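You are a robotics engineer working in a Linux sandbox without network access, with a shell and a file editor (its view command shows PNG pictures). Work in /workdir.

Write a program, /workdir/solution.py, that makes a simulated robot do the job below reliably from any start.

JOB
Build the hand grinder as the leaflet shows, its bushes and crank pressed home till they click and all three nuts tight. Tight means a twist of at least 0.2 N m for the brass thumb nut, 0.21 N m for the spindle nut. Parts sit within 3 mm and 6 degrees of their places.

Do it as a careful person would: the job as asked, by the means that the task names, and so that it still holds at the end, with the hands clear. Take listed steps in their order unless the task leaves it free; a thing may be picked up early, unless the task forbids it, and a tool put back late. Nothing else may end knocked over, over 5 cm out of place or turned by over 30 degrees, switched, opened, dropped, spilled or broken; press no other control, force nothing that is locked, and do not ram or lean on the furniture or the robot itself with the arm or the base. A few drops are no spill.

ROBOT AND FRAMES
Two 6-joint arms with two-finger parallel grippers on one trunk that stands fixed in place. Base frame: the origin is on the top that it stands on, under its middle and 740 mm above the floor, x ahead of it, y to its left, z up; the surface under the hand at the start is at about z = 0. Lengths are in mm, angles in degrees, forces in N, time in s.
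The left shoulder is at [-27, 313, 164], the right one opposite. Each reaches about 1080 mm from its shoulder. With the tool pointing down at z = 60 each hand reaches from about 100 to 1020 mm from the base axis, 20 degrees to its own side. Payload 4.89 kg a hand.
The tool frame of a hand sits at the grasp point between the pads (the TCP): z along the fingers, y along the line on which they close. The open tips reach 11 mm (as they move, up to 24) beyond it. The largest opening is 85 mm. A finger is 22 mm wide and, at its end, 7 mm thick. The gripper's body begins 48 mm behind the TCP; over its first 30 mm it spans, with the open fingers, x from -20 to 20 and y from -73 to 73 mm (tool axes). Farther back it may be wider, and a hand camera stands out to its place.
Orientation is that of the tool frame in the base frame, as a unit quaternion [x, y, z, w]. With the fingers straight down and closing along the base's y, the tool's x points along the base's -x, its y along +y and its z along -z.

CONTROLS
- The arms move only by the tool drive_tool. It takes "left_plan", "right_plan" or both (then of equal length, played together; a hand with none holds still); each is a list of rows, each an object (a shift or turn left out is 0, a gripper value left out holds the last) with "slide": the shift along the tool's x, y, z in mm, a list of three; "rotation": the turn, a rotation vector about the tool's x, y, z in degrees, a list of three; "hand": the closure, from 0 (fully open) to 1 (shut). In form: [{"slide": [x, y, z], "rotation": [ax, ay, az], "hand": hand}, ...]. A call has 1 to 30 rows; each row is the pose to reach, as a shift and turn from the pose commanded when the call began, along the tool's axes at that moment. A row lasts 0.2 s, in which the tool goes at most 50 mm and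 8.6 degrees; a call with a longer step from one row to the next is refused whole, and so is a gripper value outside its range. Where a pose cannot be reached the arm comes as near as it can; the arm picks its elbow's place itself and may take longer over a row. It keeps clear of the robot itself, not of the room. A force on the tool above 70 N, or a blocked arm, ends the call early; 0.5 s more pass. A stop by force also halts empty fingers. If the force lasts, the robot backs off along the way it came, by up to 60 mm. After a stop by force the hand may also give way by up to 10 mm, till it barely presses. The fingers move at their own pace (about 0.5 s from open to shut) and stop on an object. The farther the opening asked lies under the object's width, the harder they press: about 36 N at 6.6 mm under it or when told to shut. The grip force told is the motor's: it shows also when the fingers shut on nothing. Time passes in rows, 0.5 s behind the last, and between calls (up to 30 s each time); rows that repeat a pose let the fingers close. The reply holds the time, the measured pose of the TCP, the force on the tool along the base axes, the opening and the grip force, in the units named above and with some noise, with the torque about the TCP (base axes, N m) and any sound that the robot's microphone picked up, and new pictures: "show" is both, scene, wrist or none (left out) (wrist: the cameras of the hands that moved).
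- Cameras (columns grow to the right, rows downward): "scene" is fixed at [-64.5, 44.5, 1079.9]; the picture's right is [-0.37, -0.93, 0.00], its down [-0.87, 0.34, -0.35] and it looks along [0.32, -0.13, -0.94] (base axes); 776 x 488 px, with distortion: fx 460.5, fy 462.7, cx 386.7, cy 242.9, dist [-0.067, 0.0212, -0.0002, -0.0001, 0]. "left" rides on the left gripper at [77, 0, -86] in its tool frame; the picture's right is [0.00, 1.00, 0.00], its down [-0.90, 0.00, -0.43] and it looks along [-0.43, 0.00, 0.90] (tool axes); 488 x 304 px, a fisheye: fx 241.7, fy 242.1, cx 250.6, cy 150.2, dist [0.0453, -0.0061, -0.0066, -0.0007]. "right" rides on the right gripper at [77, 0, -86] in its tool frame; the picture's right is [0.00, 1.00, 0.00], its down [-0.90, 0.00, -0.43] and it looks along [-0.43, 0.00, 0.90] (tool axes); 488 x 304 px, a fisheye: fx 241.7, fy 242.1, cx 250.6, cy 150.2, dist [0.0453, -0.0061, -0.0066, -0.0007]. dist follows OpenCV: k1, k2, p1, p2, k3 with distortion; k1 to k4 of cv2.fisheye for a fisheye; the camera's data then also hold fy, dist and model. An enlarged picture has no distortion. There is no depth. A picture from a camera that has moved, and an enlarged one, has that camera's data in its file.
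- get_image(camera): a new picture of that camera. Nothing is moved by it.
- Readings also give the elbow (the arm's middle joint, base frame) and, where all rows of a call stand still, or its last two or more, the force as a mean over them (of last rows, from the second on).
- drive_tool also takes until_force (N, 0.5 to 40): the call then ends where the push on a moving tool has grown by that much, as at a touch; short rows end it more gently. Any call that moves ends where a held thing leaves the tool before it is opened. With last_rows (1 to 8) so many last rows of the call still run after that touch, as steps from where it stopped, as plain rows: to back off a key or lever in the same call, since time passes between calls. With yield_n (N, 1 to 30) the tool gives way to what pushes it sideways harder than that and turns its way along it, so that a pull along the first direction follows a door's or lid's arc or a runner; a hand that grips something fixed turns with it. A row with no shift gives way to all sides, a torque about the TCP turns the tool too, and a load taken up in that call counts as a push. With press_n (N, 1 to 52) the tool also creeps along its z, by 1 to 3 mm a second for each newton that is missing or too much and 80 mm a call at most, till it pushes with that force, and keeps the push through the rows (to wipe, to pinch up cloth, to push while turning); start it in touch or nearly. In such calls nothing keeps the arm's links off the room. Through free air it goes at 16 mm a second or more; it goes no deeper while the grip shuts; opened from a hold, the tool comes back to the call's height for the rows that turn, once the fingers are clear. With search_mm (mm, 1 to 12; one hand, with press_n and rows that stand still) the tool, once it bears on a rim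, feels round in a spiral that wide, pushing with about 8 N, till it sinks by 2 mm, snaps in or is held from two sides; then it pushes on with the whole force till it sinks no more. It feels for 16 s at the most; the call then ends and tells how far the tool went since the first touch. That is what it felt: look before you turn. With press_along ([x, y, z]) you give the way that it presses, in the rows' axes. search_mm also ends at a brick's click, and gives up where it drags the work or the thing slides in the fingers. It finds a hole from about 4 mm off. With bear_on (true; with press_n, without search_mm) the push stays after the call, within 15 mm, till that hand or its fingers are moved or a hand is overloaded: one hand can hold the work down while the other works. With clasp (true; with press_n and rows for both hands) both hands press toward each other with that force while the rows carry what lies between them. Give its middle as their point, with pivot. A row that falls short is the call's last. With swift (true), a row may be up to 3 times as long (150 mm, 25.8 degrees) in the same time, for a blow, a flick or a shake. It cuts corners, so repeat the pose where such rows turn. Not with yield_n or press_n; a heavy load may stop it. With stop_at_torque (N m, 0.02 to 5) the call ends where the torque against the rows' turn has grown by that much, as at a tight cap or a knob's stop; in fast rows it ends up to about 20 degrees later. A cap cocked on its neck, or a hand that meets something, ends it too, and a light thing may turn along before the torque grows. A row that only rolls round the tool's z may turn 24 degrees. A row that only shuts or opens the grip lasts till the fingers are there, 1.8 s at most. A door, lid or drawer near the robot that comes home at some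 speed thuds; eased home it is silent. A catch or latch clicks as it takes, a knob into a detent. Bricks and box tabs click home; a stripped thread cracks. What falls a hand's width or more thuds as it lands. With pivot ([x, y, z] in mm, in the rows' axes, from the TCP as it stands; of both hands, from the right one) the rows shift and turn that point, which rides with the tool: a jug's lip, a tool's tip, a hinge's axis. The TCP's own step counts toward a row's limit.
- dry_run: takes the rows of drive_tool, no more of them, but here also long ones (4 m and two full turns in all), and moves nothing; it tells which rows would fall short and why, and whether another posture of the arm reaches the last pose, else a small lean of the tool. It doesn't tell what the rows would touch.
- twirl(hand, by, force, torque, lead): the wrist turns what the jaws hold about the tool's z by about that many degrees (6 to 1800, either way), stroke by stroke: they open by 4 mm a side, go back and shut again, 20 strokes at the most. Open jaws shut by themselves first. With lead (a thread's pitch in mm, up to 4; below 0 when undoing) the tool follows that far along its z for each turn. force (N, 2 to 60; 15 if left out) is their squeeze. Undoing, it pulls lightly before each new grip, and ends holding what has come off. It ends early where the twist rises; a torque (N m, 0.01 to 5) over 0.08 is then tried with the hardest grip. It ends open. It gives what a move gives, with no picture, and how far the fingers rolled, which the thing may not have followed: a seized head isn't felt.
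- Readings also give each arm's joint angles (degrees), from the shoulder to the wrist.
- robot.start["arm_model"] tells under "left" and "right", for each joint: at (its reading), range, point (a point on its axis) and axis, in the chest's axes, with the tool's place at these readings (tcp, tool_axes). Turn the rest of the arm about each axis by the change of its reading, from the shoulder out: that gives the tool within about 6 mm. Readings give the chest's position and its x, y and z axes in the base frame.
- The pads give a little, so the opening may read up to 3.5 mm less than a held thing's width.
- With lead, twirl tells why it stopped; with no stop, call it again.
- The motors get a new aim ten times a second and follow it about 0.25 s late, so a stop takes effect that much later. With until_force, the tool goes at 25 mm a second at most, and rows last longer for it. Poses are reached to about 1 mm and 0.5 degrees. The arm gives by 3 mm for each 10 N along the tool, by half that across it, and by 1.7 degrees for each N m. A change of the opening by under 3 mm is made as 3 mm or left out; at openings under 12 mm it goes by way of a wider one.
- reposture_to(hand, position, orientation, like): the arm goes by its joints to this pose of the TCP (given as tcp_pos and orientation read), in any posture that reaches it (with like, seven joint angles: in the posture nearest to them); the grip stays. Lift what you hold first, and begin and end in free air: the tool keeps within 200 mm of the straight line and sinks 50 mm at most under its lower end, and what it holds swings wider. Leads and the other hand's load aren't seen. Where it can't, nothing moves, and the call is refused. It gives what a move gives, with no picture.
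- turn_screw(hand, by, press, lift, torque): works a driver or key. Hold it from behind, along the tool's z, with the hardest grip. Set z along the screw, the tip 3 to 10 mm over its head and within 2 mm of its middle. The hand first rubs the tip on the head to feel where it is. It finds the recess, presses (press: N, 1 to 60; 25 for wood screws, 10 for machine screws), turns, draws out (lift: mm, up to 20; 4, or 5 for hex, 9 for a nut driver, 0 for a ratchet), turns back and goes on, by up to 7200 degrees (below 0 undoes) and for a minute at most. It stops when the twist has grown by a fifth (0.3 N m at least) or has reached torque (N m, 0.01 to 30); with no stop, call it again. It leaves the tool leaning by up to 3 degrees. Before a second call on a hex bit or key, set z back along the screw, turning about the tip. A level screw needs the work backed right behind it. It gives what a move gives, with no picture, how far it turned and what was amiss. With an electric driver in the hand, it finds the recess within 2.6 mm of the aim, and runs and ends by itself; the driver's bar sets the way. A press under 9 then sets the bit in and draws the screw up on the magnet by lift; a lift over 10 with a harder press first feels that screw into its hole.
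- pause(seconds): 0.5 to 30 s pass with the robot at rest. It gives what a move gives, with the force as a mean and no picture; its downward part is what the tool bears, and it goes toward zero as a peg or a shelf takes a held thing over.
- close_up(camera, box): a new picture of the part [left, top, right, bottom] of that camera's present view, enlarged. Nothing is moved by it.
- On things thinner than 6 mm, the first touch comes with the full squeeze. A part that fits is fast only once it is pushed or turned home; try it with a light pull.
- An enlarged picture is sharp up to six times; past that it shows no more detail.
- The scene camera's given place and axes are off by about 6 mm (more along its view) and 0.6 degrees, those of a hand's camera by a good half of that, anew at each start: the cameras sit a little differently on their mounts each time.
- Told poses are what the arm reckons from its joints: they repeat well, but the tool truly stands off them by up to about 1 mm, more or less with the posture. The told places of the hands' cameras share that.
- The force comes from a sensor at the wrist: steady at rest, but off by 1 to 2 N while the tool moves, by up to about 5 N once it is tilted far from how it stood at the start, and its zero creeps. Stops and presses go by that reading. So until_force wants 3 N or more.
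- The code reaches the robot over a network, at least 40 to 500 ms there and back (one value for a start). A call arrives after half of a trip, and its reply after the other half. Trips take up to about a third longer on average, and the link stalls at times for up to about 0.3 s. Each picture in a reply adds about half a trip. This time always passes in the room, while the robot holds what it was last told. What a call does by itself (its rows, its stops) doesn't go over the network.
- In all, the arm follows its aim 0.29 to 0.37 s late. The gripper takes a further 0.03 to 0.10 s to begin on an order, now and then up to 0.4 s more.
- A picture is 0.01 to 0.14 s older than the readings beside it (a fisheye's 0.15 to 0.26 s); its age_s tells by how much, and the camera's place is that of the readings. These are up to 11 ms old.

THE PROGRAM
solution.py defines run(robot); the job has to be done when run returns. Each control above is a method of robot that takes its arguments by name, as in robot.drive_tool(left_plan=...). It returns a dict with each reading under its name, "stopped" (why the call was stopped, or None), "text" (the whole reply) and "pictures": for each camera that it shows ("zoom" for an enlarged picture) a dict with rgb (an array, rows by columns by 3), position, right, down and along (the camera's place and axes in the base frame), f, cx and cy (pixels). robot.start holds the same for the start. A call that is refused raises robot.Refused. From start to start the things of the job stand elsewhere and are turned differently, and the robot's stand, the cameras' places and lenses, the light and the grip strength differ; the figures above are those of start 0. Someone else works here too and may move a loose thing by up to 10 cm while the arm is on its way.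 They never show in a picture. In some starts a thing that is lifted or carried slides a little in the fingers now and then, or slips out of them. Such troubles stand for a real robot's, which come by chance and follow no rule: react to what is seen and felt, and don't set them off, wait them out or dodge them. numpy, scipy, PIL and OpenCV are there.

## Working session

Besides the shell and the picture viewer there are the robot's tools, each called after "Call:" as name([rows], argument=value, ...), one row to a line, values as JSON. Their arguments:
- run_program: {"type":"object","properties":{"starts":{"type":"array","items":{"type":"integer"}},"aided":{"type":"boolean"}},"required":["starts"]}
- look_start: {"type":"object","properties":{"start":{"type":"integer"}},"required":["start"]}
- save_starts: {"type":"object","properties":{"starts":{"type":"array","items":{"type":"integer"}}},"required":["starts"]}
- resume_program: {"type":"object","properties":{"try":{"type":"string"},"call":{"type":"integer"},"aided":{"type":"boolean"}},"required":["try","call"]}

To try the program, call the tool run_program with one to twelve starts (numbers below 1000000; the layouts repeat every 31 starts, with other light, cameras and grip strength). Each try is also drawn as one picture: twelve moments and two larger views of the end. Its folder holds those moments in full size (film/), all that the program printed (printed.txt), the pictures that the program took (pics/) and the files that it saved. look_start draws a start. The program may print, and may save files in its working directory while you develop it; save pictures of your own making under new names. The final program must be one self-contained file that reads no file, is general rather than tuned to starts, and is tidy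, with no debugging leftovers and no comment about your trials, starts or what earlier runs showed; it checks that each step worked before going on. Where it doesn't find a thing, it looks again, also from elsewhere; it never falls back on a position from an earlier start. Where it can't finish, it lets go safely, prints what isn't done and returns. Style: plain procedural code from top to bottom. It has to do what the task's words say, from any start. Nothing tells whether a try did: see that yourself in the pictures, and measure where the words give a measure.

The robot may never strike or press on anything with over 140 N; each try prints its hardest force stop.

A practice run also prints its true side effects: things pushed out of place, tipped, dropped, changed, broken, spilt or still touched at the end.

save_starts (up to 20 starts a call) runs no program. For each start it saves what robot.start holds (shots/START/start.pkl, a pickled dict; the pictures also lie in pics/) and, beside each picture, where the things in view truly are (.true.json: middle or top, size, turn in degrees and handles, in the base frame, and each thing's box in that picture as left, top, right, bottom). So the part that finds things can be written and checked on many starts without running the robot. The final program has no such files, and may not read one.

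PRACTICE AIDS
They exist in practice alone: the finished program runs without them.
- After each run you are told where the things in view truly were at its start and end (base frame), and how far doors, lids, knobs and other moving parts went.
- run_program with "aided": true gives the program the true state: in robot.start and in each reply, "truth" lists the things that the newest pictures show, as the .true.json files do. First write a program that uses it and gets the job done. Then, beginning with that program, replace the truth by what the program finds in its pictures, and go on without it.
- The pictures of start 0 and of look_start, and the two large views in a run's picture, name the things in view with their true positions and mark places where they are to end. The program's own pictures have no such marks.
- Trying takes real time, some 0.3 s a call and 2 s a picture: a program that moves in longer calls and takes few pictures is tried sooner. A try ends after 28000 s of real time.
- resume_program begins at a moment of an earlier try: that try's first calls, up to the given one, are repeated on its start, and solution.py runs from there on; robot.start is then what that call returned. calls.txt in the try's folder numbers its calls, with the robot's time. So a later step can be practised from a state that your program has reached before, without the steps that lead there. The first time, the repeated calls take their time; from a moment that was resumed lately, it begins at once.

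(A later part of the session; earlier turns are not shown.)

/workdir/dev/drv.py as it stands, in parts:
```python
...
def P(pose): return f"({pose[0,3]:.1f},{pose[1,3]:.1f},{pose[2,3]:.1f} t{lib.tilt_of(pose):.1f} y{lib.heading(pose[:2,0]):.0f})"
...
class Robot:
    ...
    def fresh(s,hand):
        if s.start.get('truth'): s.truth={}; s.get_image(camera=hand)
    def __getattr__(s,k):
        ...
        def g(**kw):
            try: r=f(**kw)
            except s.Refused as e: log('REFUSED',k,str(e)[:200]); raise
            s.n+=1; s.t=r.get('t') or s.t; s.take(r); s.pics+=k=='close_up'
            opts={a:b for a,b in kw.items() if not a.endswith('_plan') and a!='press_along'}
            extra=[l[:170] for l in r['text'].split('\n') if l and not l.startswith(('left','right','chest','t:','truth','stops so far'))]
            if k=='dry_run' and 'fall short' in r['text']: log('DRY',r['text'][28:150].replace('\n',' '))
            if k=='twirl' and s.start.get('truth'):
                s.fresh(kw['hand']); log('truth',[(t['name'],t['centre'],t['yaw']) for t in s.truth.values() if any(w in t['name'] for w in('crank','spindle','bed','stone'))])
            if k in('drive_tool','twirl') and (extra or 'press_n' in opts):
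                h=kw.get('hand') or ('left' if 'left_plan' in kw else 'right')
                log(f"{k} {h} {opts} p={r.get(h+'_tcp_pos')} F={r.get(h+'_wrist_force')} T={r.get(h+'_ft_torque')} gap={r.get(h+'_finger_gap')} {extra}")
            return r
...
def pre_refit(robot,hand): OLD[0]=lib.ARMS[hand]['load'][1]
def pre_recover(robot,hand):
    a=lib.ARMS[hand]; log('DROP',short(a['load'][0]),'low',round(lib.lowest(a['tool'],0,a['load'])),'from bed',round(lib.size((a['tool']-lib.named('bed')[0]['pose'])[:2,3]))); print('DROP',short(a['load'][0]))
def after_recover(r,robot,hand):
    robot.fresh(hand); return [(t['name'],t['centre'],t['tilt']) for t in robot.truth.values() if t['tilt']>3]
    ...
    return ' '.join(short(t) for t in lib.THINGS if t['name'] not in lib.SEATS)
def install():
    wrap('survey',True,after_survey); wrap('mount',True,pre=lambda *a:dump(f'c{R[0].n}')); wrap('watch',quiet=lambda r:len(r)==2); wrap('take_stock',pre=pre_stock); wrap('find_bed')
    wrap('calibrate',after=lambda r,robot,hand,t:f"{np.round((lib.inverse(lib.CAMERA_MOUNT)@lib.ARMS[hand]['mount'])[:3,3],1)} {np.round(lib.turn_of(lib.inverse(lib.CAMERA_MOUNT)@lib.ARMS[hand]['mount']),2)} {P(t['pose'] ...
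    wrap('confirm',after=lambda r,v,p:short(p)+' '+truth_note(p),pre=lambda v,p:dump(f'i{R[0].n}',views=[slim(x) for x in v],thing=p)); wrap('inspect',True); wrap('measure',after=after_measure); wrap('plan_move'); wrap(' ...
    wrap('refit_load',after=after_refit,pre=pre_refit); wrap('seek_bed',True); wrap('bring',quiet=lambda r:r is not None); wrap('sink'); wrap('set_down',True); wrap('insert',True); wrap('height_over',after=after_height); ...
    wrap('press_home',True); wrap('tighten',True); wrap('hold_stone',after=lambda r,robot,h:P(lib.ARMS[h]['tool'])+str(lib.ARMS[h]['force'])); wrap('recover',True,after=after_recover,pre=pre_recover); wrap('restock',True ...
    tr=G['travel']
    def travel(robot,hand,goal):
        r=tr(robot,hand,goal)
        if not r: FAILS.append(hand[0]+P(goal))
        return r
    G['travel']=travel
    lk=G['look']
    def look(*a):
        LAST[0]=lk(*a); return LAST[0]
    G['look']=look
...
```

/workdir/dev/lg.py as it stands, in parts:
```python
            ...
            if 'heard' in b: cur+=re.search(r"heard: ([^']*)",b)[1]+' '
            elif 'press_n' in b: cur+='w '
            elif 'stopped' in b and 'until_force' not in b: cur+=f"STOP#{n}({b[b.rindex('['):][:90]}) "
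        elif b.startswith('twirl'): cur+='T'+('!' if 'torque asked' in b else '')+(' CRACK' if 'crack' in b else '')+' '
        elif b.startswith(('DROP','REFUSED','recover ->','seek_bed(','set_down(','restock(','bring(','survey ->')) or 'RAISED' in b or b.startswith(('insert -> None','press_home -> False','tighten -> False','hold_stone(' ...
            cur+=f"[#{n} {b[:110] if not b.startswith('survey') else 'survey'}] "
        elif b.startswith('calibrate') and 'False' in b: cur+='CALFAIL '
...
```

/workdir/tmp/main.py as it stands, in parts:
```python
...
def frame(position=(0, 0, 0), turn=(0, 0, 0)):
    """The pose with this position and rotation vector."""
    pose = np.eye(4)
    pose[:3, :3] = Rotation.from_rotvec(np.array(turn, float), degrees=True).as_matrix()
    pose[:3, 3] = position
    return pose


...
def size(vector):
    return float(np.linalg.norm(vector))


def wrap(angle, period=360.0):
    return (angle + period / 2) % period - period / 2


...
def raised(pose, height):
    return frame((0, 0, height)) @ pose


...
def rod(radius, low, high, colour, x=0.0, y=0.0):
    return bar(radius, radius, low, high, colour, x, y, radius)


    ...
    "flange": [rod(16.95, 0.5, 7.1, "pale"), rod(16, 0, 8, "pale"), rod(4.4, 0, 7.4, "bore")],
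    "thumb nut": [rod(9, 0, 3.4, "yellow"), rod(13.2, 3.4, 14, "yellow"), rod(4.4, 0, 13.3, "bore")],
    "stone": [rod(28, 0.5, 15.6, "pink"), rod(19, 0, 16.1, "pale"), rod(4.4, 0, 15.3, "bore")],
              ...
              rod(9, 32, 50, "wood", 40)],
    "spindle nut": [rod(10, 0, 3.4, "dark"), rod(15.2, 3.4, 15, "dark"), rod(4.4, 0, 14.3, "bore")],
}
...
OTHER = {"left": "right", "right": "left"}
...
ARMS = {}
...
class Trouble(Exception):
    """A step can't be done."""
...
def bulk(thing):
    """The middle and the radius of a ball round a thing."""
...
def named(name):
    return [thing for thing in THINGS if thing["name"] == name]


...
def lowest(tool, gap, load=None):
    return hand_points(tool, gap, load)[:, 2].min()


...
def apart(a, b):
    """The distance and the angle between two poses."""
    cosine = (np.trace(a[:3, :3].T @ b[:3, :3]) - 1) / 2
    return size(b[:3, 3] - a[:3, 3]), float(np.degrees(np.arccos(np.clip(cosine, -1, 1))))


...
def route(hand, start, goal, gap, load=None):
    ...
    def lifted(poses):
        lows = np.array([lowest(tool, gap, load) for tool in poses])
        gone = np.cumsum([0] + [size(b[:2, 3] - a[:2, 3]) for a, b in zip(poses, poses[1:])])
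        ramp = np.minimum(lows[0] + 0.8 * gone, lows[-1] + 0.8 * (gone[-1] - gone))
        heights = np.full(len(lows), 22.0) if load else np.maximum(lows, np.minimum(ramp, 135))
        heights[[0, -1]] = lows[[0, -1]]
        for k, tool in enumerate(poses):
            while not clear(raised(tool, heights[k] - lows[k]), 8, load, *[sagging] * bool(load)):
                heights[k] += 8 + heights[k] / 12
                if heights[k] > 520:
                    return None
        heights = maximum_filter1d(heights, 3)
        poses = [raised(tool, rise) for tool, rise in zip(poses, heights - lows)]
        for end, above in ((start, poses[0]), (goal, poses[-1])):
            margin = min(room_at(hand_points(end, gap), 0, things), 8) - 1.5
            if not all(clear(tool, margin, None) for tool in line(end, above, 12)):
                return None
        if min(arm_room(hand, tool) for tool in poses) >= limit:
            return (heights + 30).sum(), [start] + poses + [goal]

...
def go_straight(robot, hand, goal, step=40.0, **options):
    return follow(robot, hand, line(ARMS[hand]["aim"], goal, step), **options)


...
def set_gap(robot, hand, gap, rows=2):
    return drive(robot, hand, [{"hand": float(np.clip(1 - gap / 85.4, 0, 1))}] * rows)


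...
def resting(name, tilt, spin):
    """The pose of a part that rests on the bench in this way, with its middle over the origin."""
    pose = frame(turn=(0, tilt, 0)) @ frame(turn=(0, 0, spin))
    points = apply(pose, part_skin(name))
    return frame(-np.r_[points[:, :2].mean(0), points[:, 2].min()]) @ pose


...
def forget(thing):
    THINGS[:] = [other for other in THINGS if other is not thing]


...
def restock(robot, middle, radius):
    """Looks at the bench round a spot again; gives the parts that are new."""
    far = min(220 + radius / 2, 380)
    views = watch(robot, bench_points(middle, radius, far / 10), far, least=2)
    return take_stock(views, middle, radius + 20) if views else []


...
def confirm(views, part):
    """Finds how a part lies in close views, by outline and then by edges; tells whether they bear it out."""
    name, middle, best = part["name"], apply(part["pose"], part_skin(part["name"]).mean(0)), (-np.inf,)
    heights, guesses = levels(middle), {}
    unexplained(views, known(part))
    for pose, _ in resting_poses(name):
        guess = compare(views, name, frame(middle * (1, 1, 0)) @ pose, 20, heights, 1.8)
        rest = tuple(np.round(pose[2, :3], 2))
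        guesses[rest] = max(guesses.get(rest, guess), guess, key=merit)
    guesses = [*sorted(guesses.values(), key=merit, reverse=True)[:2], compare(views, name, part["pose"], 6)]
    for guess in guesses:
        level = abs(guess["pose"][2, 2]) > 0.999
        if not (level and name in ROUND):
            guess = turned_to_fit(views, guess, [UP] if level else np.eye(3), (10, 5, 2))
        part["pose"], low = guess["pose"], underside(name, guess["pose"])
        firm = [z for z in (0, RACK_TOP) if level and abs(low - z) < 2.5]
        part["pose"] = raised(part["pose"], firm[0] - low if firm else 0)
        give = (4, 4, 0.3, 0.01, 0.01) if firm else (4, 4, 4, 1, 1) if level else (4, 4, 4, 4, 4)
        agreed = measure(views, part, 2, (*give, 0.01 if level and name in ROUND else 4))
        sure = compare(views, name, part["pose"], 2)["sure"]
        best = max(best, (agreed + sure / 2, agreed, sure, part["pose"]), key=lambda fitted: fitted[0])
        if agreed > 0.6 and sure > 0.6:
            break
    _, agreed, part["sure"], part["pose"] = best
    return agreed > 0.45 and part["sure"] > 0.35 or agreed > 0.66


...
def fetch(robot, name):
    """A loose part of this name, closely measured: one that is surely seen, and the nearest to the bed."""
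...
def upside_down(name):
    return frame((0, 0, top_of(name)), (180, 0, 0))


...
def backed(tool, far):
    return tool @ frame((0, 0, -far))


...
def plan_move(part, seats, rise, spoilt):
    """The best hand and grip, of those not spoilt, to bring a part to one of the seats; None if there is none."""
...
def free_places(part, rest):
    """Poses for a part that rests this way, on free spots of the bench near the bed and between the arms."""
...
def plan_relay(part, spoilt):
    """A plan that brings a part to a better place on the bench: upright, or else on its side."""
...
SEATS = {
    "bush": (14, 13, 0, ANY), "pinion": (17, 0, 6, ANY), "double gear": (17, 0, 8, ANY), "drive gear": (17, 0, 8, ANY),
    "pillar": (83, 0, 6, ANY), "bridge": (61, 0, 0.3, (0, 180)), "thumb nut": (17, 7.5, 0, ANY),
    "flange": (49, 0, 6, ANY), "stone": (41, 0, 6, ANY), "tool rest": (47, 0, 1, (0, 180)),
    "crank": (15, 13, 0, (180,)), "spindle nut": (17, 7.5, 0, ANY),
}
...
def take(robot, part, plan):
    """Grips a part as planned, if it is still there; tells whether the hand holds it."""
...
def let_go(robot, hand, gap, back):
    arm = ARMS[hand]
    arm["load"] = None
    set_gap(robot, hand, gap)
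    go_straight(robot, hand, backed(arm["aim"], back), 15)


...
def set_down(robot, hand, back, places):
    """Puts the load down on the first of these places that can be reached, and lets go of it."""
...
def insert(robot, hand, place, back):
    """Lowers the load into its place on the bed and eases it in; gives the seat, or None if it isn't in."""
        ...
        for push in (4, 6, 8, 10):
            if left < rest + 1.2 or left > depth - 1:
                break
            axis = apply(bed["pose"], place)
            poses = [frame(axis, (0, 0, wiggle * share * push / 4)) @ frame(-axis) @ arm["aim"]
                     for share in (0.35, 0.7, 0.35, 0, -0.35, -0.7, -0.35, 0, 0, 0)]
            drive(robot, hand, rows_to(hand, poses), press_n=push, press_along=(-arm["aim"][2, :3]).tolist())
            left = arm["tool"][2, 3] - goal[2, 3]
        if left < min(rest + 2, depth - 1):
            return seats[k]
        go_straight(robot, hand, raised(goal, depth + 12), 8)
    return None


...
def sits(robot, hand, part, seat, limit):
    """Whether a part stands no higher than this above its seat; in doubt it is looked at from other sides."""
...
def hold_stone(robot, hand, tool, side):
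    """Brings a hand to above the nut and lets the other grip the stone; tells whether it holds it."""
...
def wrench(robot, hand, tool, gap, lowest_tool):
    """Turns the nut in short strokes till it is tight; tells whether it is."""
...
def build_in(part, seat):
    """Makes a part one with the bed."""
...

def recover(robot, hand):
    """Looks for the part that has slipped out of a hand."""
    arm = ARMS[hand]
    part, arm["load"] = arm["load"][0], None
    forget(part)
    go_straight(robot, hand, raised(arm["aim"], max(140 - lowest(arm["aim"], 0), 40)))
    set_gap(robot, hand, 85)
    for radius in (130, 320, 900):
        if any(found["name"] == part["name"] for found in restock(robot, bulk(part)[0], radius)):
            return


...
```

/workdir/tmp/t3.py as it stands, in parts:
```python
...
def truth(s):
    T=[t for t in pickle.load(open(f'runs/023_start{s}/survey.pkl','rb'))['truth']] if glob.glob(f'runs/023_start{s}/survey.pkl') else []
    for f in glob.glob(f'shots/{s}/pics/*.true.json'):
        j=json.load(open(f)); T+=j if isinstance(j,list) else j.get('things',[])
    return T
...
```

```bash
cd /workdir; python - <<'EOF'
p='src/10_shapes.py'; s=open(p).read()
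s=s.replace('[rod(9, 0, 3.4, "yellow"), rod(13.2, 3.4, 14, "yellow"), rod(4.4, 0, 13.3, "bore")]','[rod(7.9, 0, 3, "yellow"), rod(13.2, 3, 14, "yellow"), rod(4.4, 0.6, 13.3, "bore")]')
s=s.replace('[rod(10, 0, 3.4, "dark"), rod(15.2, 3.4, 15, "dark"), rod(4.4, 0, 14.3, "bore")]','[rod(9, 0, 3.2, "dark"), rod(15.2, 3.2, 15, "dark"), rod(4.4, 0.6, 14.3, "bore")]')
open(p,'w').write(s)
p='src/56_watch.py'; s=open(p).read()
s=s.replace('give = (4, 4, 0.3, 0.01, 0.01) if firm','give = (4, 4, 0.1, 0.01, 0.01) if firm')
s=s.replace('''        if agreed > 0.6 and sure > 0.6:
            break
''','''        if agreed > 0.75 and sure > 0.6:
            break
''')
open(p,'w').write(s)
p='src/70_steps.py'; s=open(p).read()
a=s.index('def recover('); 
new='''def recover(robot, hand, seats, rest):
    """Looks for the part that has slipped out of a hand; gives its seat if it has fallen into that."""
    arm, bed = ARMS[hand], named("bed")[0]
    part, arm["load"] = arm["load"][0], None
    seat = min(seats, key=lambda seat: sum(apart(bed["pose"] @ seat, part["pose"])))
    set_gap(robot, hand, arm["width"] + 7)
    go_straight(robot, hand, backed(arm["aim"], 50), 15)
    if size((bed["pose"] @ seat - part["pose"])[:2, 3]) < 12 and sits(robot, hand, part, seat, rest + 2.8):
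        return seat
    forget(part)
    go_straight(robot, hand, raised(arm["aim"], max(140 - lowest(arm["aim"], 0), 0)))
    set_gap(robot, hand, 85)
    for radius in (130, 320, 900):
        if any(found["name"] == part["name"] for found in restock(robot, bulk(part)[0], radius)):
            break
    return None


def put_in(robot, part, place, spoilt):
    """Takes a part to its place, or else to a better spot on the bench; gives the hand and the seat, if any."""
    name, bed = part["name"], named("bed")[0]
    depth, rest, _, turns = SEATS[name]
    seats = [frame(place, (0, 0, turn)) for turn in turns]
    direct = plan_move(part, [bed["pose"] @ seat for seat in seats], min(depth, 131 - place[2]) + 12, spoilt)
    plan = direct or plan_relay(part, spoilt)
    if plan is None:
        raise Trouble(f"no grip is found on the {name}")
    hand, back = plan["hand"], plan["back"]
    spoilt.append((hand, plan["pose"] @ plan["grip"]))
    try:
        if not take(robot, part, plan):
            return hand, None
        go_straight(robot, hand, raised(ARMS[hand]["aim"], 24), 8)
        seat = insert(robot, hand, place, back) if direct else None
        if seat is not None:
            let_go(robot, hand, plan["width"] + 7, back + 10)
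            return hand, seat if sits(robot, hand, part, seat, rest + 2.8) else None
        places = free_places(part, resting(name, 180 * (part["pose"][2, 2] < -0.5), 0)) if direct else plan["seats"]
        if not set_down(robot, hand, back, places) and not set_down(robot, hand, back, [plan["pose"]]):
            raise Trouble(f"the {name} can't be put down")
        return hand, None
    except Slipped:
        spoilt.pop()
        return hand, recover(robot, hand, seats, rest)


def mount(robot, name, place):
    """Does one step: fetches a part, puts it in its place, makes it fast and checks it."""
    spoilt = []
    for _ in range(12):
        part = fetch(robot, name)
        seat = put_in(robot, part, place, spoilt)
        if seat is not None and (not SEATS[name][1] or (tighten if "nut" in name else press_home)(robot, part, seat)):
            build_in(part, seat)
            return
    raise Trouble(f"the {name} doesn't go into its place")
'''
new=new.replace("return hand, None","return None").replace("return hand, seat if","return seat if").replace("return hand, recover","return recover").replace("gives the hand and the seat, if any","gives the seat that it is in, if any")
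new=new.replace('def recover(robot, hand, seats, rest):','def recover(robot, hand, seats, rest, gap):').replace('arm["width"] + 7','gap').replace('recover(robot, hand, seats, rest)\n','recover(robot, hand, seats, rest, plan["width"] + 7)\n')
s=s[:a]+new
s=s.replace('''        if left < min(rest + 2, depth - 1):
            return seats[k]
        go_straight(robot, hand, raised(goal, depth + 12), 8)
''','''        threadless = "nut" in part["name"] and left < 2
        if left < min(rest + 2, depth - 1) and not threadless:
            return seats[k]
        go_straight(robot, hand, raised(goal, depth + 12), 8)
        if threadless:
            arm["load"] = part, arm["load"][1] @ upside_down(part["name"])
            part["pose"] = arm["tool"] @ arm["load"][1]
            return None
''')
open(p,'w').write(s)
p='dev/drv.py'; s=open(p).read()
s=s.replace('def pre_recover(robot,hand):','def pre_recover(robot,hand,*_):').replace('def after_recover(r,robot,hand):','def after_recover(r,robot,hand,*_):')
s=s.replace("wrap('hold_stone',after=lambda r,robot,h:P(lib.ARMS[h]['tool'])+str(lib.ARMS[h]['force']))","wrap('hold_stone',after=lambda r,robot,h,*_:P(lib.ARMS[lib.OTHER[h]]['tool'])+str(lib.ARMS[lib.OTHER[h]]['force'])); wrap('wrench',after=lambda r,robot,h,*_:after_wrench(robot,h)); wrap('twirl_down')")
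s=s.replace("def install():","def after_wrench(robot,h):\n    robot.fresh(h); return [(t['name'],t['centre'],t['yaw']) for t in robot.truth.values() if any(w in t['name'] for w in('spindle','bed','stone'))]\ndef install():")
s=s.replace("(extra or 'press_n' in opts)","(extra or 'press_n' in opts or 'stop_at_torque' in opts)")
open(p,'w').write(s)
p='dev/lg.py'; s=open(p).read()
s=s.replace("elif b.startswith('twirl'):","elif b.startswith('twirl_down'): pass\n        elif b.startswith('twirl'):").replace("'hold_stone(',","'hold_stone(','wrench(',")
s=s.replace("            elif 'press_n' in b: cur+='w '","            elif 'stop_at_torque' in b: cur+='W'+re.search(r'T=\\[.*?, .*?, (.*?)\\]',b)[1]+' '\n            elif 'press_n' in b: cur+='w '")
s=s.replace("cur+=f\"[#{n} {b[:110] if not b.startswith('survey') else 'survey'}] \"","cur+=f\"[#{n} {'survey' if b.startswith('survey') else b[:10]+b[b.index('->'):][:8] if b.startswith(('hold_stone','wrench')) else b[:110]}] \"")
open(p,'w').write(s)
EOF
printf "import sys; sys.path.insert(0,'/workdir/dev')\nimport drv\ndef run(robot): drv.run(robot)\n" > solution.py; python -c "
import sys; sys.path.insert(0,'dev'); import drv; drv.install(); print('ok')"; python -m pyflakes tmp/main.py 2>&1 | head
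```

```text
ok
python3.13: No module named pyflakes
```

Call:
run_program(starts=[2,0,5,7,13,19], aided=true)

```text
start 2: the program ran to its end; ended at 1631 s after 742 calls; force stops 0; side effects: none; picture: runs/038_start2/film.png
truly, at the start (base frame, mm): grinder bed middle [312.0, -564.0, 49.0], turned -87.0 degrees; drive gear middle [393.0, -376.0, 46.0], turned 65.0 degrees; double gear middle [188.0, -303.0, 34.0], turned -67.0 degrees; pinion spindle middle [214.0, -588.0, 56.0], turned 91.0 degrees; spacer pillar middle [435.0, -747.0, 50.0], turned -89.0 degrees; spacer pillar middle [436.0, -802.0, 50.0], turned -89.0 degrees; bridge bar middle [442.0, -596.0, 5.0], turned 112.0 degrees; steel flange middle [342.0, -723.0, 4.0], turned -161.0 degrees; small grindstone middle [314.0, -890.0, 8.0], turned -178.0 degrees; steel flange middle [130.0, -661.0, 4.0], turned -29.0 degrees; tool rest middle [327.0, -1045.0, 42.0], turned -123.0 degrees; bronze bush middle [453.0, -282.0, 11.0], turned 79.0 degrees; bronze bush middle [135.0, -542.0, 11.0], turned 66.0 degrees; brass thumb nut middle [246.0, -719.0, 7.0], turned -97.0 degrees; brass thumb nut middle [310.0, -808.0, 7.0], turned 63.0 degrees; spindle nut middle [233.0, -945.0, 8.0], turned 165.0 degrees
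truly, at the end (base frame, mm): grinder bed middle [311.0, -564.0, 49.0], turned -87.0 degrees; drive gear middle [317.0, -518.0, 66.0], turned -123.0 degrees; double gear middle [321.0, -564.0, 54.0], turned -50.0 degrees; pinion spindle middle [322.0, -610.0, 76.0], turned 55.0 degrees; spacer pillar middle [325.0, -655.0, 43.0], turned -87.0 degrees; bridge bar middle [320.0, -564.0, 76.0], turned 93.0 degrees; small grindstone middle [323.0, -610.0, 99.0], turned 134.0 degrees; steel flange middle [323.0, -610.0, 111.0], turned -51.0 degrees; tool rest middle [327.0, -1045.0, 42.0], turned -123.0 degrees; bronze bush middle [320.0, -564.0, 27.0], turned 20.0 degrees; brass thumb nut middle [325.0, -655.0, 88.0], turned -98.0 degrees; brass thumb nut middle [315.0, -472.0, 88.0], turned 66.0 degrees; spindle nut middle [322.0, -610.0, 123.0], turned 146.0 degrees; hand crank middle [437.0, -936.0, 50.0], turned 91.0 degrees; peg block middle [436.0, -847.0, 18.0], turned -89.0 degrees
Stopped: the spindle nut can't be tightened. Not done: spindle nut, tool rest, crank.
todo 3 robot 1631s real 1137s cpu 146s pics 171

start 0: the program ran to its end; ended at 1966 s after 797 calls; force stops 0; side effects: none; picture: runs/038_start0/film.png
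truly, at the start (base frame, mm): grinder bed middle [183.0, -56.0, 49.0], turned -39.0 degrees; drive gear middle [492.0, 325.0, 46.0], turned -107.0 degrees; double gear middle [424.0, 228.0, 31.0], turned 98.0 degrees; pinion spindle middle [138.0, 141.0, 56.0], turned -151.0 degrees; spacer pillar middle [369.0, -212.0, 50.0], turned -95.0 degrees; spacer pillar middle [364.0, -267.0, 50.0], turned -95.0 degrees; bridge bar middle [401.0, -52.0, 5.0], turned -83.0 degrees; steel flange middle [95.0, -240.0, 4.0], turned 23.0 degrees; small grindstone middle [201.0, -385.0, 8.0], turned 163.0 degrees; steel flange middle [166.0, -491.0, 4.0], turned 168.0 degrees; tool rest middle [573.0, -434.0, 42.0], turned -68.0 degrees; bronze bush middle [193.0, 125.0, 11.0], turned -21.0 degrees; bronze bush middle [232.0, 198.0, 11.0], turned 125.0 degrees; bronze bush middle [215.0, 286.0, 11.0], turned -158.0 degrees; brass thumb nut middle [250.0, -217.0, 7.0], turned -86.0 degrees; brass thumb nut middle [439.0, -410.0, 7.0], turned 80.0 degrees
truly, at the end (base frame, mm): grinder bed middle [183.0, -57.0, 49.0], turned -38.0 degrees; drive gear middle [152.0, -22.0, 66.0], turned 88.0 degrees; double gear middle [189.0, -49.0, 54.0], turned 13.0 degrees; pinion spindle middle [224.0, -78.0, 76.0], turned -159.0 degrees; bridge bar middle [189.0, -50.0, 76.0], turned -38.0 degrees; small grindstone middle [225.0, -78.0, 99.0], turned 145.0 degrees; steel flange middle [225.0, -78.0, 111.0], turned -104.0 degrees; tool rest middle [198.0, -113.0, 57.0], turned -38.0 degrees; brass thumb nut middle [261.0, -106.0, 88.0], turned -108.0 degrees; brass thumb nut middle [116.0, 7.0, 88.0], turned 114.0 degrees; spindle nut middle [224.0, -78.0, 122.0], turned 177.0 degrees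; hand crank middle [137.0, -10.0, 126.0], turned -37.0 degrees; battery cell middle [325.0, -815.0, 26.0], turned 90.0 degrees; battery cell middle [325.0, -870.0, 26.0], turned 90.0 degrees; gear block middle [350.0, 220.0, 12.0], turned -90.0 degrees; battery cell middle [385.0, -815.0, 26.0], turned 90.0 degrees
todo 0 robot 1966s real 1422s cpu 206s pics 147

start 5: the program ran to its end; ended at 2564 s after 1033 calls; force stops 0; side effects: none; picture: runs/038_start5/film.png
truly, at the start (base frame, mm): grinder bed middle [174.0, 181.0, 49.0], turned -27.0 degrees; drive gear middle [133.0, 537.0, 46.0], turned -112.0 degrees; double gear middle [319.0, 614.0, 34.0], turned -162.0 degrees; pinion spindle middle [496.0, 311.0, 12.0], turned -69.0 degrees; spacer pillar middle [376.0, -18.0, 50.0], turned -72.0 degrees; spacer pillar middle [394.0, -70.0, 50.0], turned -72.0 degrees; bridge bar middle [423.0, 177.0, 5.0], turned -98.0 degrees; small grindstone middle [66.0, -113.0, 8.0], turned -120.0 degrees; steel flange middle [543.0, -194.0, 4.0], turned -118.0 degrees; tool rest middle [172.0, 15.0, 42.0], turned 143.0 degrees; bronze bush middle [266.0, 347.0, 11.0], turned 30.0 degrees; bronze bush middle [295.0, 493.0, 11.0], turned -112.0 degrees; bronze bush middle [362.0, 133.0, 11.0], turned 38.0 degrees; brass thumb nut middle [266.0, -51.0, 7.0], turned -97.0 degrees; brass thumb nut middle [364.0, -302.0, 7.0], turned 137.0 degrees; spindle nut middle [250.0, 31.0, 8.0], turned 132.0 degrees
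truly, at the end (base frame, mm): grinder bed middle [166.0, 194.0, 49.0], turned -12.0 degrees; drive gear middle [123.0, 212.0, 66.0], turned 149.0 degrees; double gear middle [168.0, 203.0, 54.0], turned 86.0 degrees; pinion spindle middle [213.0, 193.0, 76.0], turned 119.0 degrees; spacer pillar middle [258.0, 183.0, 43.0], turned -44.0 degrees; spacer pillar middle [78.0, 222.0, 43.0], turned -9.0 degrees; bridge bar middle [168.0, 202.0, 76.0], turned -12.0 degrees; small grindstone middle [213.0, 193.0, 99.0], turned 93.0 degrees; steel flange middle [213.0, 193.0, 111.0], turned 96.0 degrees; tool rest middle [203.0, 150.0, 57.0], turned 168.0 degrees; brass thumb nut middle [258.0, 183.0, 88.0], turned -143.0 degrees; brass thumb nut middle [78.0, 222.0, 88.0], turned -170.0 degrees; spindle nut middle [213.0, 193.0, 122.0], turned -46.0 degrees; hand crank middle [104.0, 216.0, 126.0], turned -12.0 degrees; peg block middle [408.0, -113.0, 18.0], turned -72.0 degrees; regulator knob middle [255.0, 895.0, 10.0], turned -90.0 degrees
todo 0 robot 2564s real 2163s cpu 233s pics 159

start 7: the program ran to its end; ended at 1712 s after 769 calls; force stops 0; side effects: none; picture: runs/038_start7/film.png
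truly, at the start (base frame, mm): grinder bed middle [246.0, 105.0, 49.0], turned -89.0 degrees; drive gear middle [198.0, 534.0, 46.0], turned 159.0 degrees; double gear middle [389.0, 388.0, 40.0], turned -77.0 degrees; pinion spindle middle [222.0, 300.0, 56.0], turned 36.0 degrees; spacer pillar middle [374.0, -155.0, 50.0], turned -102.0 degrees; spacer pillar middle [362.0, -209.0, 50.0], turned -102.0 degrees; bridge bar middle [382.0, 133.0, 5.0], turned -113.0 degrees; steel flange middle [175.0, -129.0, 4.0], turned 151.0 degrees; small grindstone middle [246.0, -76.0, 8.0], turned 9.0 degrees; steel flange middle [179.0, -231.0, 4.0], turned -79.0 degrees; tool rest middle [455.0, -261.0, 42.0], turned 149.0 degrees; bronze bush middle [273.0, 389.0, 11.0], turned 9.0 degrees; bronze bush middle [23.0, 243.0, 11.0], turned -34.0 degrees; bronze bush middle [292.0, 294.0, 11.0], turned 146.0 degrees; brass thumb nut middle [375.0, -24.0, 7.0], turned 114.0 degrees; brass thumb nut middle [74.0, 120.0, 7.0], turned -132.0 degrees
truly, at the end (base frame, mm): grinder bed middle [246.0, 105.0, 49.0], turned -89.0 degrees; drive gear middle [254.0, 151.0, 66.0], turned -161.0 degrees; double gear middle [255.0, 105.0, 54.0], turned 130.0 degrees; pinion spindle middle [256.0, 59.0, 76.0], turned -80.0 degrees; spacer pillar middle [256.0, 13.0, 43.0], turned -116.0 degrees; bridge bar middle [255.0, 105.0, 76.0], turned -89.0 degrees; small grindstone middle [256.0, 59.0, 99.0], turned 29.0 degrees; steel flange middle [256.0, 59.0, 111.0], turned -45.0 degrees; tool rest middle [212.0, 58.0, 57.0], turned 91.0 degrees; brass thumb nut middle [256.0, 13.0, 88.0], turned 96.0 degrees; brass thumb nut middle [254.0, 197.0, 88.0], turned -76.0 degrees; spindle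 nut middle [256.0, 59.0, 122.0], turned -162.0 degrees; hand crank middle [254.0, 170.0, 126.0], turned -91.0 degrees; peg block middle [352.0, -253.0, 18.0], turned -102.0 degrees
todo 0 robot 1712s real 1339s cpu 202s pics 141

start 13: the program ran to its end; ended at 640 s after 348 calls; force stops 0; side effects: none; picture: runs/038_start13/film.png
truly, at the start (base frame, mm): grinder bed middle [193.0, -187.0, 49.0], turned -100.0 degrees; drive gear middle [200.0, 99.0, 46.0], turned 42.0 degrees; double gear middle [340.0, 412.0, 31.0], turned 138.0 degrees; pinion spindle middle [158.0, 177.0, 12.0], turned 56.0 degrees; spacer pillar middle [462.0, -226.0, 50.0], turned -98.0 degrees; spacer pillar middle [454.0, -280.0, 50.0], turned -98.0 degrees; bridge bar middle [395.0, 14.0, 5.0], turned 120.0 degrees; steel flange middle [301.0, -497.0, 4.0], turned -42.0 degrees; small grindstone middle [337.0, -394.0, 8.0], turned -67.0 degrees; steel flange middle [628.0, -415.0, 4.0], turned -71.0 degrees; tool rest middle [473.0, -508.0, 42.0], turned -18.0 degrees; bronze bush middle [233.0, 274.0, 11.0], turned -87.0 degrees; bronze bush middle [295.0, -60.0, 11.0], turned -77.0 degrees; bronze bush middle [435.0, 255.0, 11.0], turned 83.0 degrees; brass thumb nut middle [440.0, -162.0, 7.0], turned -136.0 degrees; brass thumb nut middle [352.0, -282.0, 7.0], turned 8.0 degrees
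truly, at the end (base frame, mm): grinder bed middle [196.0, -186.0, 49.0], turned -99.0 degrees; drive gear middle [200.0, 99.0, 46.0], turned 42.0 degrees; double gear middle [340.0, 412.0, 31.0], turned 138.0 degrees; pinion spindle middle [158.0, 177.0, 12.0], turned 56.0 degrees; spacer pillar middle [462.0, -226.0, 50.0], turned -98.0 degrees; spacer pillar middle [454.0, -280.0, 50.0], turned -98.0 degrees; bridge bar middle [395.0, 14.0, 5.0], turned 120.0 degrees; steel flange middle [301.0, -497.0, 4.0], turned -42.0 degrees; small grindstone middle [337.0, -394.0, 8.0], turned -67.0 degrees; steel flange middle [628.0, -415.0, 4.0], turned -71.0 degrees; tool rest middle [473.0, -508.0, 42.0], turned -18.0 degrees; bronze bush middle [325.0, -158.0, 11.0], turned -45.0 degrees; brass thumb nut middle [440.0, -162.0, 7.0], turned -136.0 degrees; brass thumb nut middle [352.0, -282.0, 7.0], turned 8.0 degrees; spindle nut middle [257.0, -386.0, 8.0], turned -140.0 degrees; hand crank middle [435.0, -413.0, 50.0], turned 82.0 degrees
Stopped: the bush doesn't go into its place. Not done: bush, bush, bush, pinion, double gear, pillar, pillar, drive gear, bridge, thumb nut, thumb nut, flange, stone, flange, spindle nut, tool rest, crank.
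todo 17 robot 640s real 432s cpu 149s pics 67

start 19: the program ran to its end; ended at 1858 s after 740 calls; force stops 0; side effects: none; picture: runs/038_start19/film.png
truly, at the start (base frame, mm): grinder bed middle [190.0, 18.0, 49.0], turned -173.0 degrees; drive gear middle [528.0, 262.0, 46.0], turned 20.0 degrees; double gear middle [421.0, 53.0, 34.0], turned -36.0 degrees; pinion spindle middle [345.0, -68.0, 56.0], turned -52.0 degrees; spacer pillar middle [443.0, -232.0, 50.0], turned -90.0 degrees; spacer pillar middle [444.0, -287.0, 50.0], turned -90.0 degrees; bridge bar middle [197.0, -164.0, 5.0], turned 173.0 degrees; steel flange middle [282.0, -336.0, 4.0], turned -32.0 degrees; small grindstone middle [390.0, -562.0, 8.0], turned -121.0 degrees; steel flange middle [602.0, -417.0, 4.0], turned -53.0 degrees; tool rest middle [300.0, -258.0, 42.0], turned 72.0 degrees; bronze bush middle [170.0, -88.0, 11.0], turned 24.0 degrees; bronze bush middle [227.0, 187.0, 11.0], turned -41.0 degrees; bronze bush middle [280.0, 205.0, 11.0], turned 34.0 degrees; brass thumb nut middle [238.0, -467.0, 7.0], turned 79.0 degrees; brass thumb nut middle [463.0, -73.0, 7.0], turned 67.0 degrees
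truly, at the end (base frame, mm): grinder bed middle [190.0, 18.0, 49.0], turned -173.0 degrees; drive gear middle [237.0, 15.0, 66.0], turned -66.0 degrees; double gear middle [191.0, 8.0, 54.0], turned -154.0 degrees; pinion spindle middle [145.0, 3.0, 76.0], turned 139.0 degrees; spacer pillar middle [99.0, -3.0, 43.0], turned -91.0 degrees; spacer pillar middle [282.0, 20.0, 43.0], turned -37.0 degrees; bridge bar middle [191.0, 9.0, 76.0], turned -173.0 degrees; small grindstone middle [145.0, 3.0, 99.0], turned 171.0 degrees; steel flange middle [145.0, 3.0, 111.0], turned -128.0 degrees; tool rest middle [140.0, 46.0, 57.0], turned -173.0 degrees; brass thumb nut middle [282.0, 20.0, 88.0], turned 88.0 degrees; brass thumb nut middle [100.0, -3.0, 88.0], turned 45.0 degrees; spindle nut middle [145.0, 3.0, 122.0], turned -61.0 degrees; hand crank middle [256.0, 17.0, 126.0], turned -174.0 degrees; plug block middle [380.0, 820.0, 12.0], turned -90.0 degrees; regulator knob middle [255.0, 695.0, 10.0], turned -90.0 degrees
DROP flange(274.4,-305.3,52.5 t1.4 y-4)s0.73
todo 0 robot 1858s real 1255s cpu 184s pics 142
```

```bash
cd /workdir; python dev/lg.py 038_start2 038_start5 038_start13 | cut -c1-700
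```

```text
== 038_start2
!5 [#66 survey] 
#66 91s bush : .80 CT.93 Rc115p25 .88 rf1/1 .84 s2.3 .78 .92 .92 .88 h4.14 snap 
#97 149s bush : .83 .41 .83 CT.60 Rc71 .85 rf0/1 .84 s2.3 .82 .88 .88 .43 h2.78 snap 
#130 194s bush : .80 .36 .82 CT.42 Rc74 .86 rf0/1 .82 s1.9 .82 .87 .87 .36 h2.69 snap 
#163 239s pinion : .66 .29 .61 CT.78 Rc28 .79 rf0/1 .78 s-0.0 .77 .79 .78 .48 h-0.14 
#190 270s double gear : .64 .37 .64 CT.88 Rc50p12 .81 rf0/0 .76 s10.9 w w .76 .86 .86 .41 h0.70 
#221 313s pillar : .49 .36 .46 CF.35 <pillar 434.8,-748.4,16.3 #228> .38 .33 .40 CF.55/t85.3 <spindle nut 440.8,-754.4,43.9 #228> .79 CT.71 Rc43 .88 rf0/0 .78 s-0.1 .76 .86 .84 .59 h-0.32 
#254 361s pillar : [#254 restock([321, -564, 0] 900)] !2 .44 .28 .78 CT.57 Rc43 .87 rf0/0 .83 s0.4 .87 .84 .59 .59 h-0.15 
#357 510s drive gear : .43 .24 .37 CF.59 <drive gear 393.0,-377.1,0.1 #363> .43 .26 .39 CF.59 <drive gear 392.9,-377.1,0.0 #363> [#363 restock([321, -564, 0] 900)] .84 CT.72 Rc30 .89 rf0/0 .77 s-0.0 .73 .91 .52 .51 h0.41 
#465 664s bridge : .93 CT.83 Rc44 .93 rf0/0 .79 s0.3 .81 .81 .54 .45 h0.55 
#491 697s thumb nut : .86 CT.96 Rc49 .89 rf0/0 .75 s7.5 .72 .91 .91 .91 h8.50 .74 .92 .92 .91 h7.88 T T T T .76 .85 .45 .45 h-0.43 .72 .88 .43 .40 h-0.21 T! .77 .89 .89 .41 h0.22 
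#547 1003s thumb nut : .86 CT.96 Rc51 .90 rf0/0 .83 s7.7 .82 .88 .88 .88 h7.71 .84 .91 .91 .92 h7.90 T T T! .80 .91 .91 .48 h0.26 
#589 1216s flange : .75 CT.82 Rc58 .85 rf0/0 .82 s0.4 .80 .65 .64 .36 h0.57 
#616 1250s stone : .90 CT.77 Rc38 .92 rf0/0 .78 s0.0 .78 .88 .88 .39 h0.24 
#643 1288s flange : .49 .23 .50 CT.79 Rc84p12 .83 rf0/1 .81 s0.1 .78 .77 .77 .44 h1.17 
#669 1323s spindle nut : .84 CT.91 Rc50 .90 rf0/1 .79 s7.2 .78 .89 .88 .87 h6.95 .77 .89 .89 .88 h7.04 T T T T .75 .82 .81 .42 h0.02 [#718 hold_stone-> False] !1 [#723 hold_stone-> False] !1 [#727 hold_stone-> False] !1 [#731 hold_stone-> False] !1 [#735 hold_stone-> False] !1 [#739 hold_stone-> False] !1 [#739 tighten RAISED Trouble the spindle nut can't be tightened] [#739 mount RAISED Trouble the spindle nut can't be tightened] 
== 038_start5
!1 [#88 survey] 
#88 158s bush : .85 CT.89 Lc82p12 .86 dry rf0/1 !1 .80 s2.1 .84 .90 .89 .62 h2.71 snap 
#123 241s bush : .84 CT.95 Rc76 .88 rf1/1 .86 s1.9 .87 .92 .92 .29 h1.97 snap 
#157 307s bush : .85 CT.90 Lc81p12 .91 rf0/1 .79 s14.1 rf0/1 .80 s2.5 .82 .91 .90 .47 h1.69 snap 
#205 392s pinion : .66 .34 .65 CT.81/t98.5 Lc241p90 .70 rf2/0 .75 s-1.4 .79 .77 .48 .48 h-0.20 
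#237 460s double gear : .19 .17 .12 CF.17/t107.0 <double gear 321.8,571.3,35.3 #243> [#243 restock([320, 612, 34] 130)] .51 .28 .48 CT.89/t29.4 Lc54p12 .49 rf2/1 .78 s1.2 w .77 .90 .90 .49 h0.06 
#277 535s pillar : .70 .25 .70 CT.72 Lc43 .86 rf3/1 .79 s15.6 w w .79 .84 .60 .54 h0.16 
#308 602s pillar : .84 CT.71 Rc42 .91 rf0/0 .86 s0.0 .84 .90 .90 .52 h0.35 
#340 670s drive gear : .37 .80 CT.77/t46.3 Lc60p25 .92 rf0/0 .73 s0.2 .85 .96 .95 .94 h-0.20 
#370 727s bridge : .86 !1 CT.82 Lc46 .82 rf1/0 .91 s-0.0 .82 .88 .69 .40 h-0.48 
#396 776s thumb nut : .80 CT.95 Rc52 .90 rf0/1 .79 s7.4 .76 .88 .88 .45 h7.20 .78 .86 .86 .41 h7.33 T T T! .81 .89 .47 .46 h-0.52 
#443 1041s thumb nut : .61 .24 .62 CT.91 Rc49 .89 rf0/0 .82 s7.5 .81 .88 .88 .40 h6.56 .77 .87 .87 .42 h6.22 T T T! .77 .90 .43 .42 h-1.10 
#487 1274s flange : .61 .24 .62 CT.79 Lc58 STOP#499(['the left upper arm leant on something, up to 31 N', 'stopped in row 22 (left hand): the ) TAKEFAIL#499 !1 .75 CT.76 Lc78 STOP#515(['the left upper arm leant on something, up to 65 N', 'hardest press of base, trunk or arm) TAKEFAIL#515 !1 .74 .24 .74 CT.76 Rc97p25 .87 rf0/0 .61 s0.2 .83 .72 .70 .61 h-0.27 
#546 1398s stone : .85 CT.82 Rc37 .87 rf1/0 .81 s-0.4 .81 .88 .87 .32 h-0.05 
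#573 1447s flange : .61 .28 .60 CT.75 Rc69 .90 rf1/0 .82 s-0.3 .82 .81 .48 .44 h0.04 
#601 1509s spindle nut : STOP#605(['the left upper arm leant on something, up to 95 N', 'hardest press of base, trunk or arm) STOP#607(['the left upper arm leant on something, up to 102 N', 'hardest press of base, trunk or ar) !1 STOP#609(['the left upper arm leant on something, up to 71 N', 'hardest press of base, trunk or arm) !1 STOP#611(['the left upper arm leant on something, up to 69 N', 'hardest press of base, trunk or arm) !1 STOP#613(['the left upper arm leant on something, up to 116 N', 'hardest press of base, trunk or ar) !1 STOP#615(['the left upper arm leant on something, up to 64 N', 'hardest press of base, trunk or arm) !1 !1 STOP#622(['the left upper arm leant on something, u
#954 2412s tool rest : .80 CT.83 Rc40 STOP#965(['the left upper arm leant on something, up to 67 N', 'hardest press of base, trunk or arm) STOP#967(['the left upper arm leant on something, up to 45 N', 'hardest press of base, trunk or arm) !1 STOP#969(['the left upper arm leant on something, up to 63 N', 'hardest press of base, trunk or arm) !1 STOP#971(['the left upper arm leant on something, up to 58 N', 'hardest press of base, trunk or arm) !1 !1 .81 rf2/1 .74 s-1.8 .76 .86 .37 .37 h0.14 
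#995 2478s crank : .30 .70 .70 CT.76 Rc56 .69 rf1/2 .76 s1.6 .79 .53 .50 .37 h0.61 snap 
== 038_start13
!1 STOP#28(['the right upper arm leant on something, up to 96 N', 'hardest press of base, trunk or ar) !1 STOP#33(['the right upper arm leant on something, up to 66 N', 'hardest press of base, trunk or ar) !1 !1 CALFAIL [#65 survey] 
#65 93s bush : .81 CT.93 NOPLAN Lc41 Lc41(relay) .83 [#80 set_down(left 32 [48])] rf0/1 s-0.2 .71 .26 .71 CT.95 NOPLAN Lc60 Lc60(relay) .83 [#103 set_down(left 32 [48])] rf0/1 s-0.1 .65 .24 .67 CT.94 NOPLAN Lc81 Lc81(relay) .83 [#126 set_down(left 32 [48])] rf0/1 s-0.4 .63 .26 .63 CT.96 NOPLAN Lc102 Lc102(relay) .83 [#150 set_down(left 32 [48])] rf0/1 s-0.2 .60 .29 .59 CT.96 NOPLAN Lc122 Lc122(relay) .83 [#173 set_down(left 32 [48])] rf1/1 s-0.6 .58 .29 .56 CT.95 NOPLAN Lc142 Lc142(relay) .83 [#197 set_down(left 32 [48])] rf0/1 s-0.3 .55 .27 .55 CT.95 NOPLAN Lc163 Lc163(relay) .81 [#220 set_down(left 32 [48])] rf1/1 s-0.4 .62 .30 .61 CT.95 NOPLAN Lc183 Lc183(relay) .84 [#243 set_down(left 32
```

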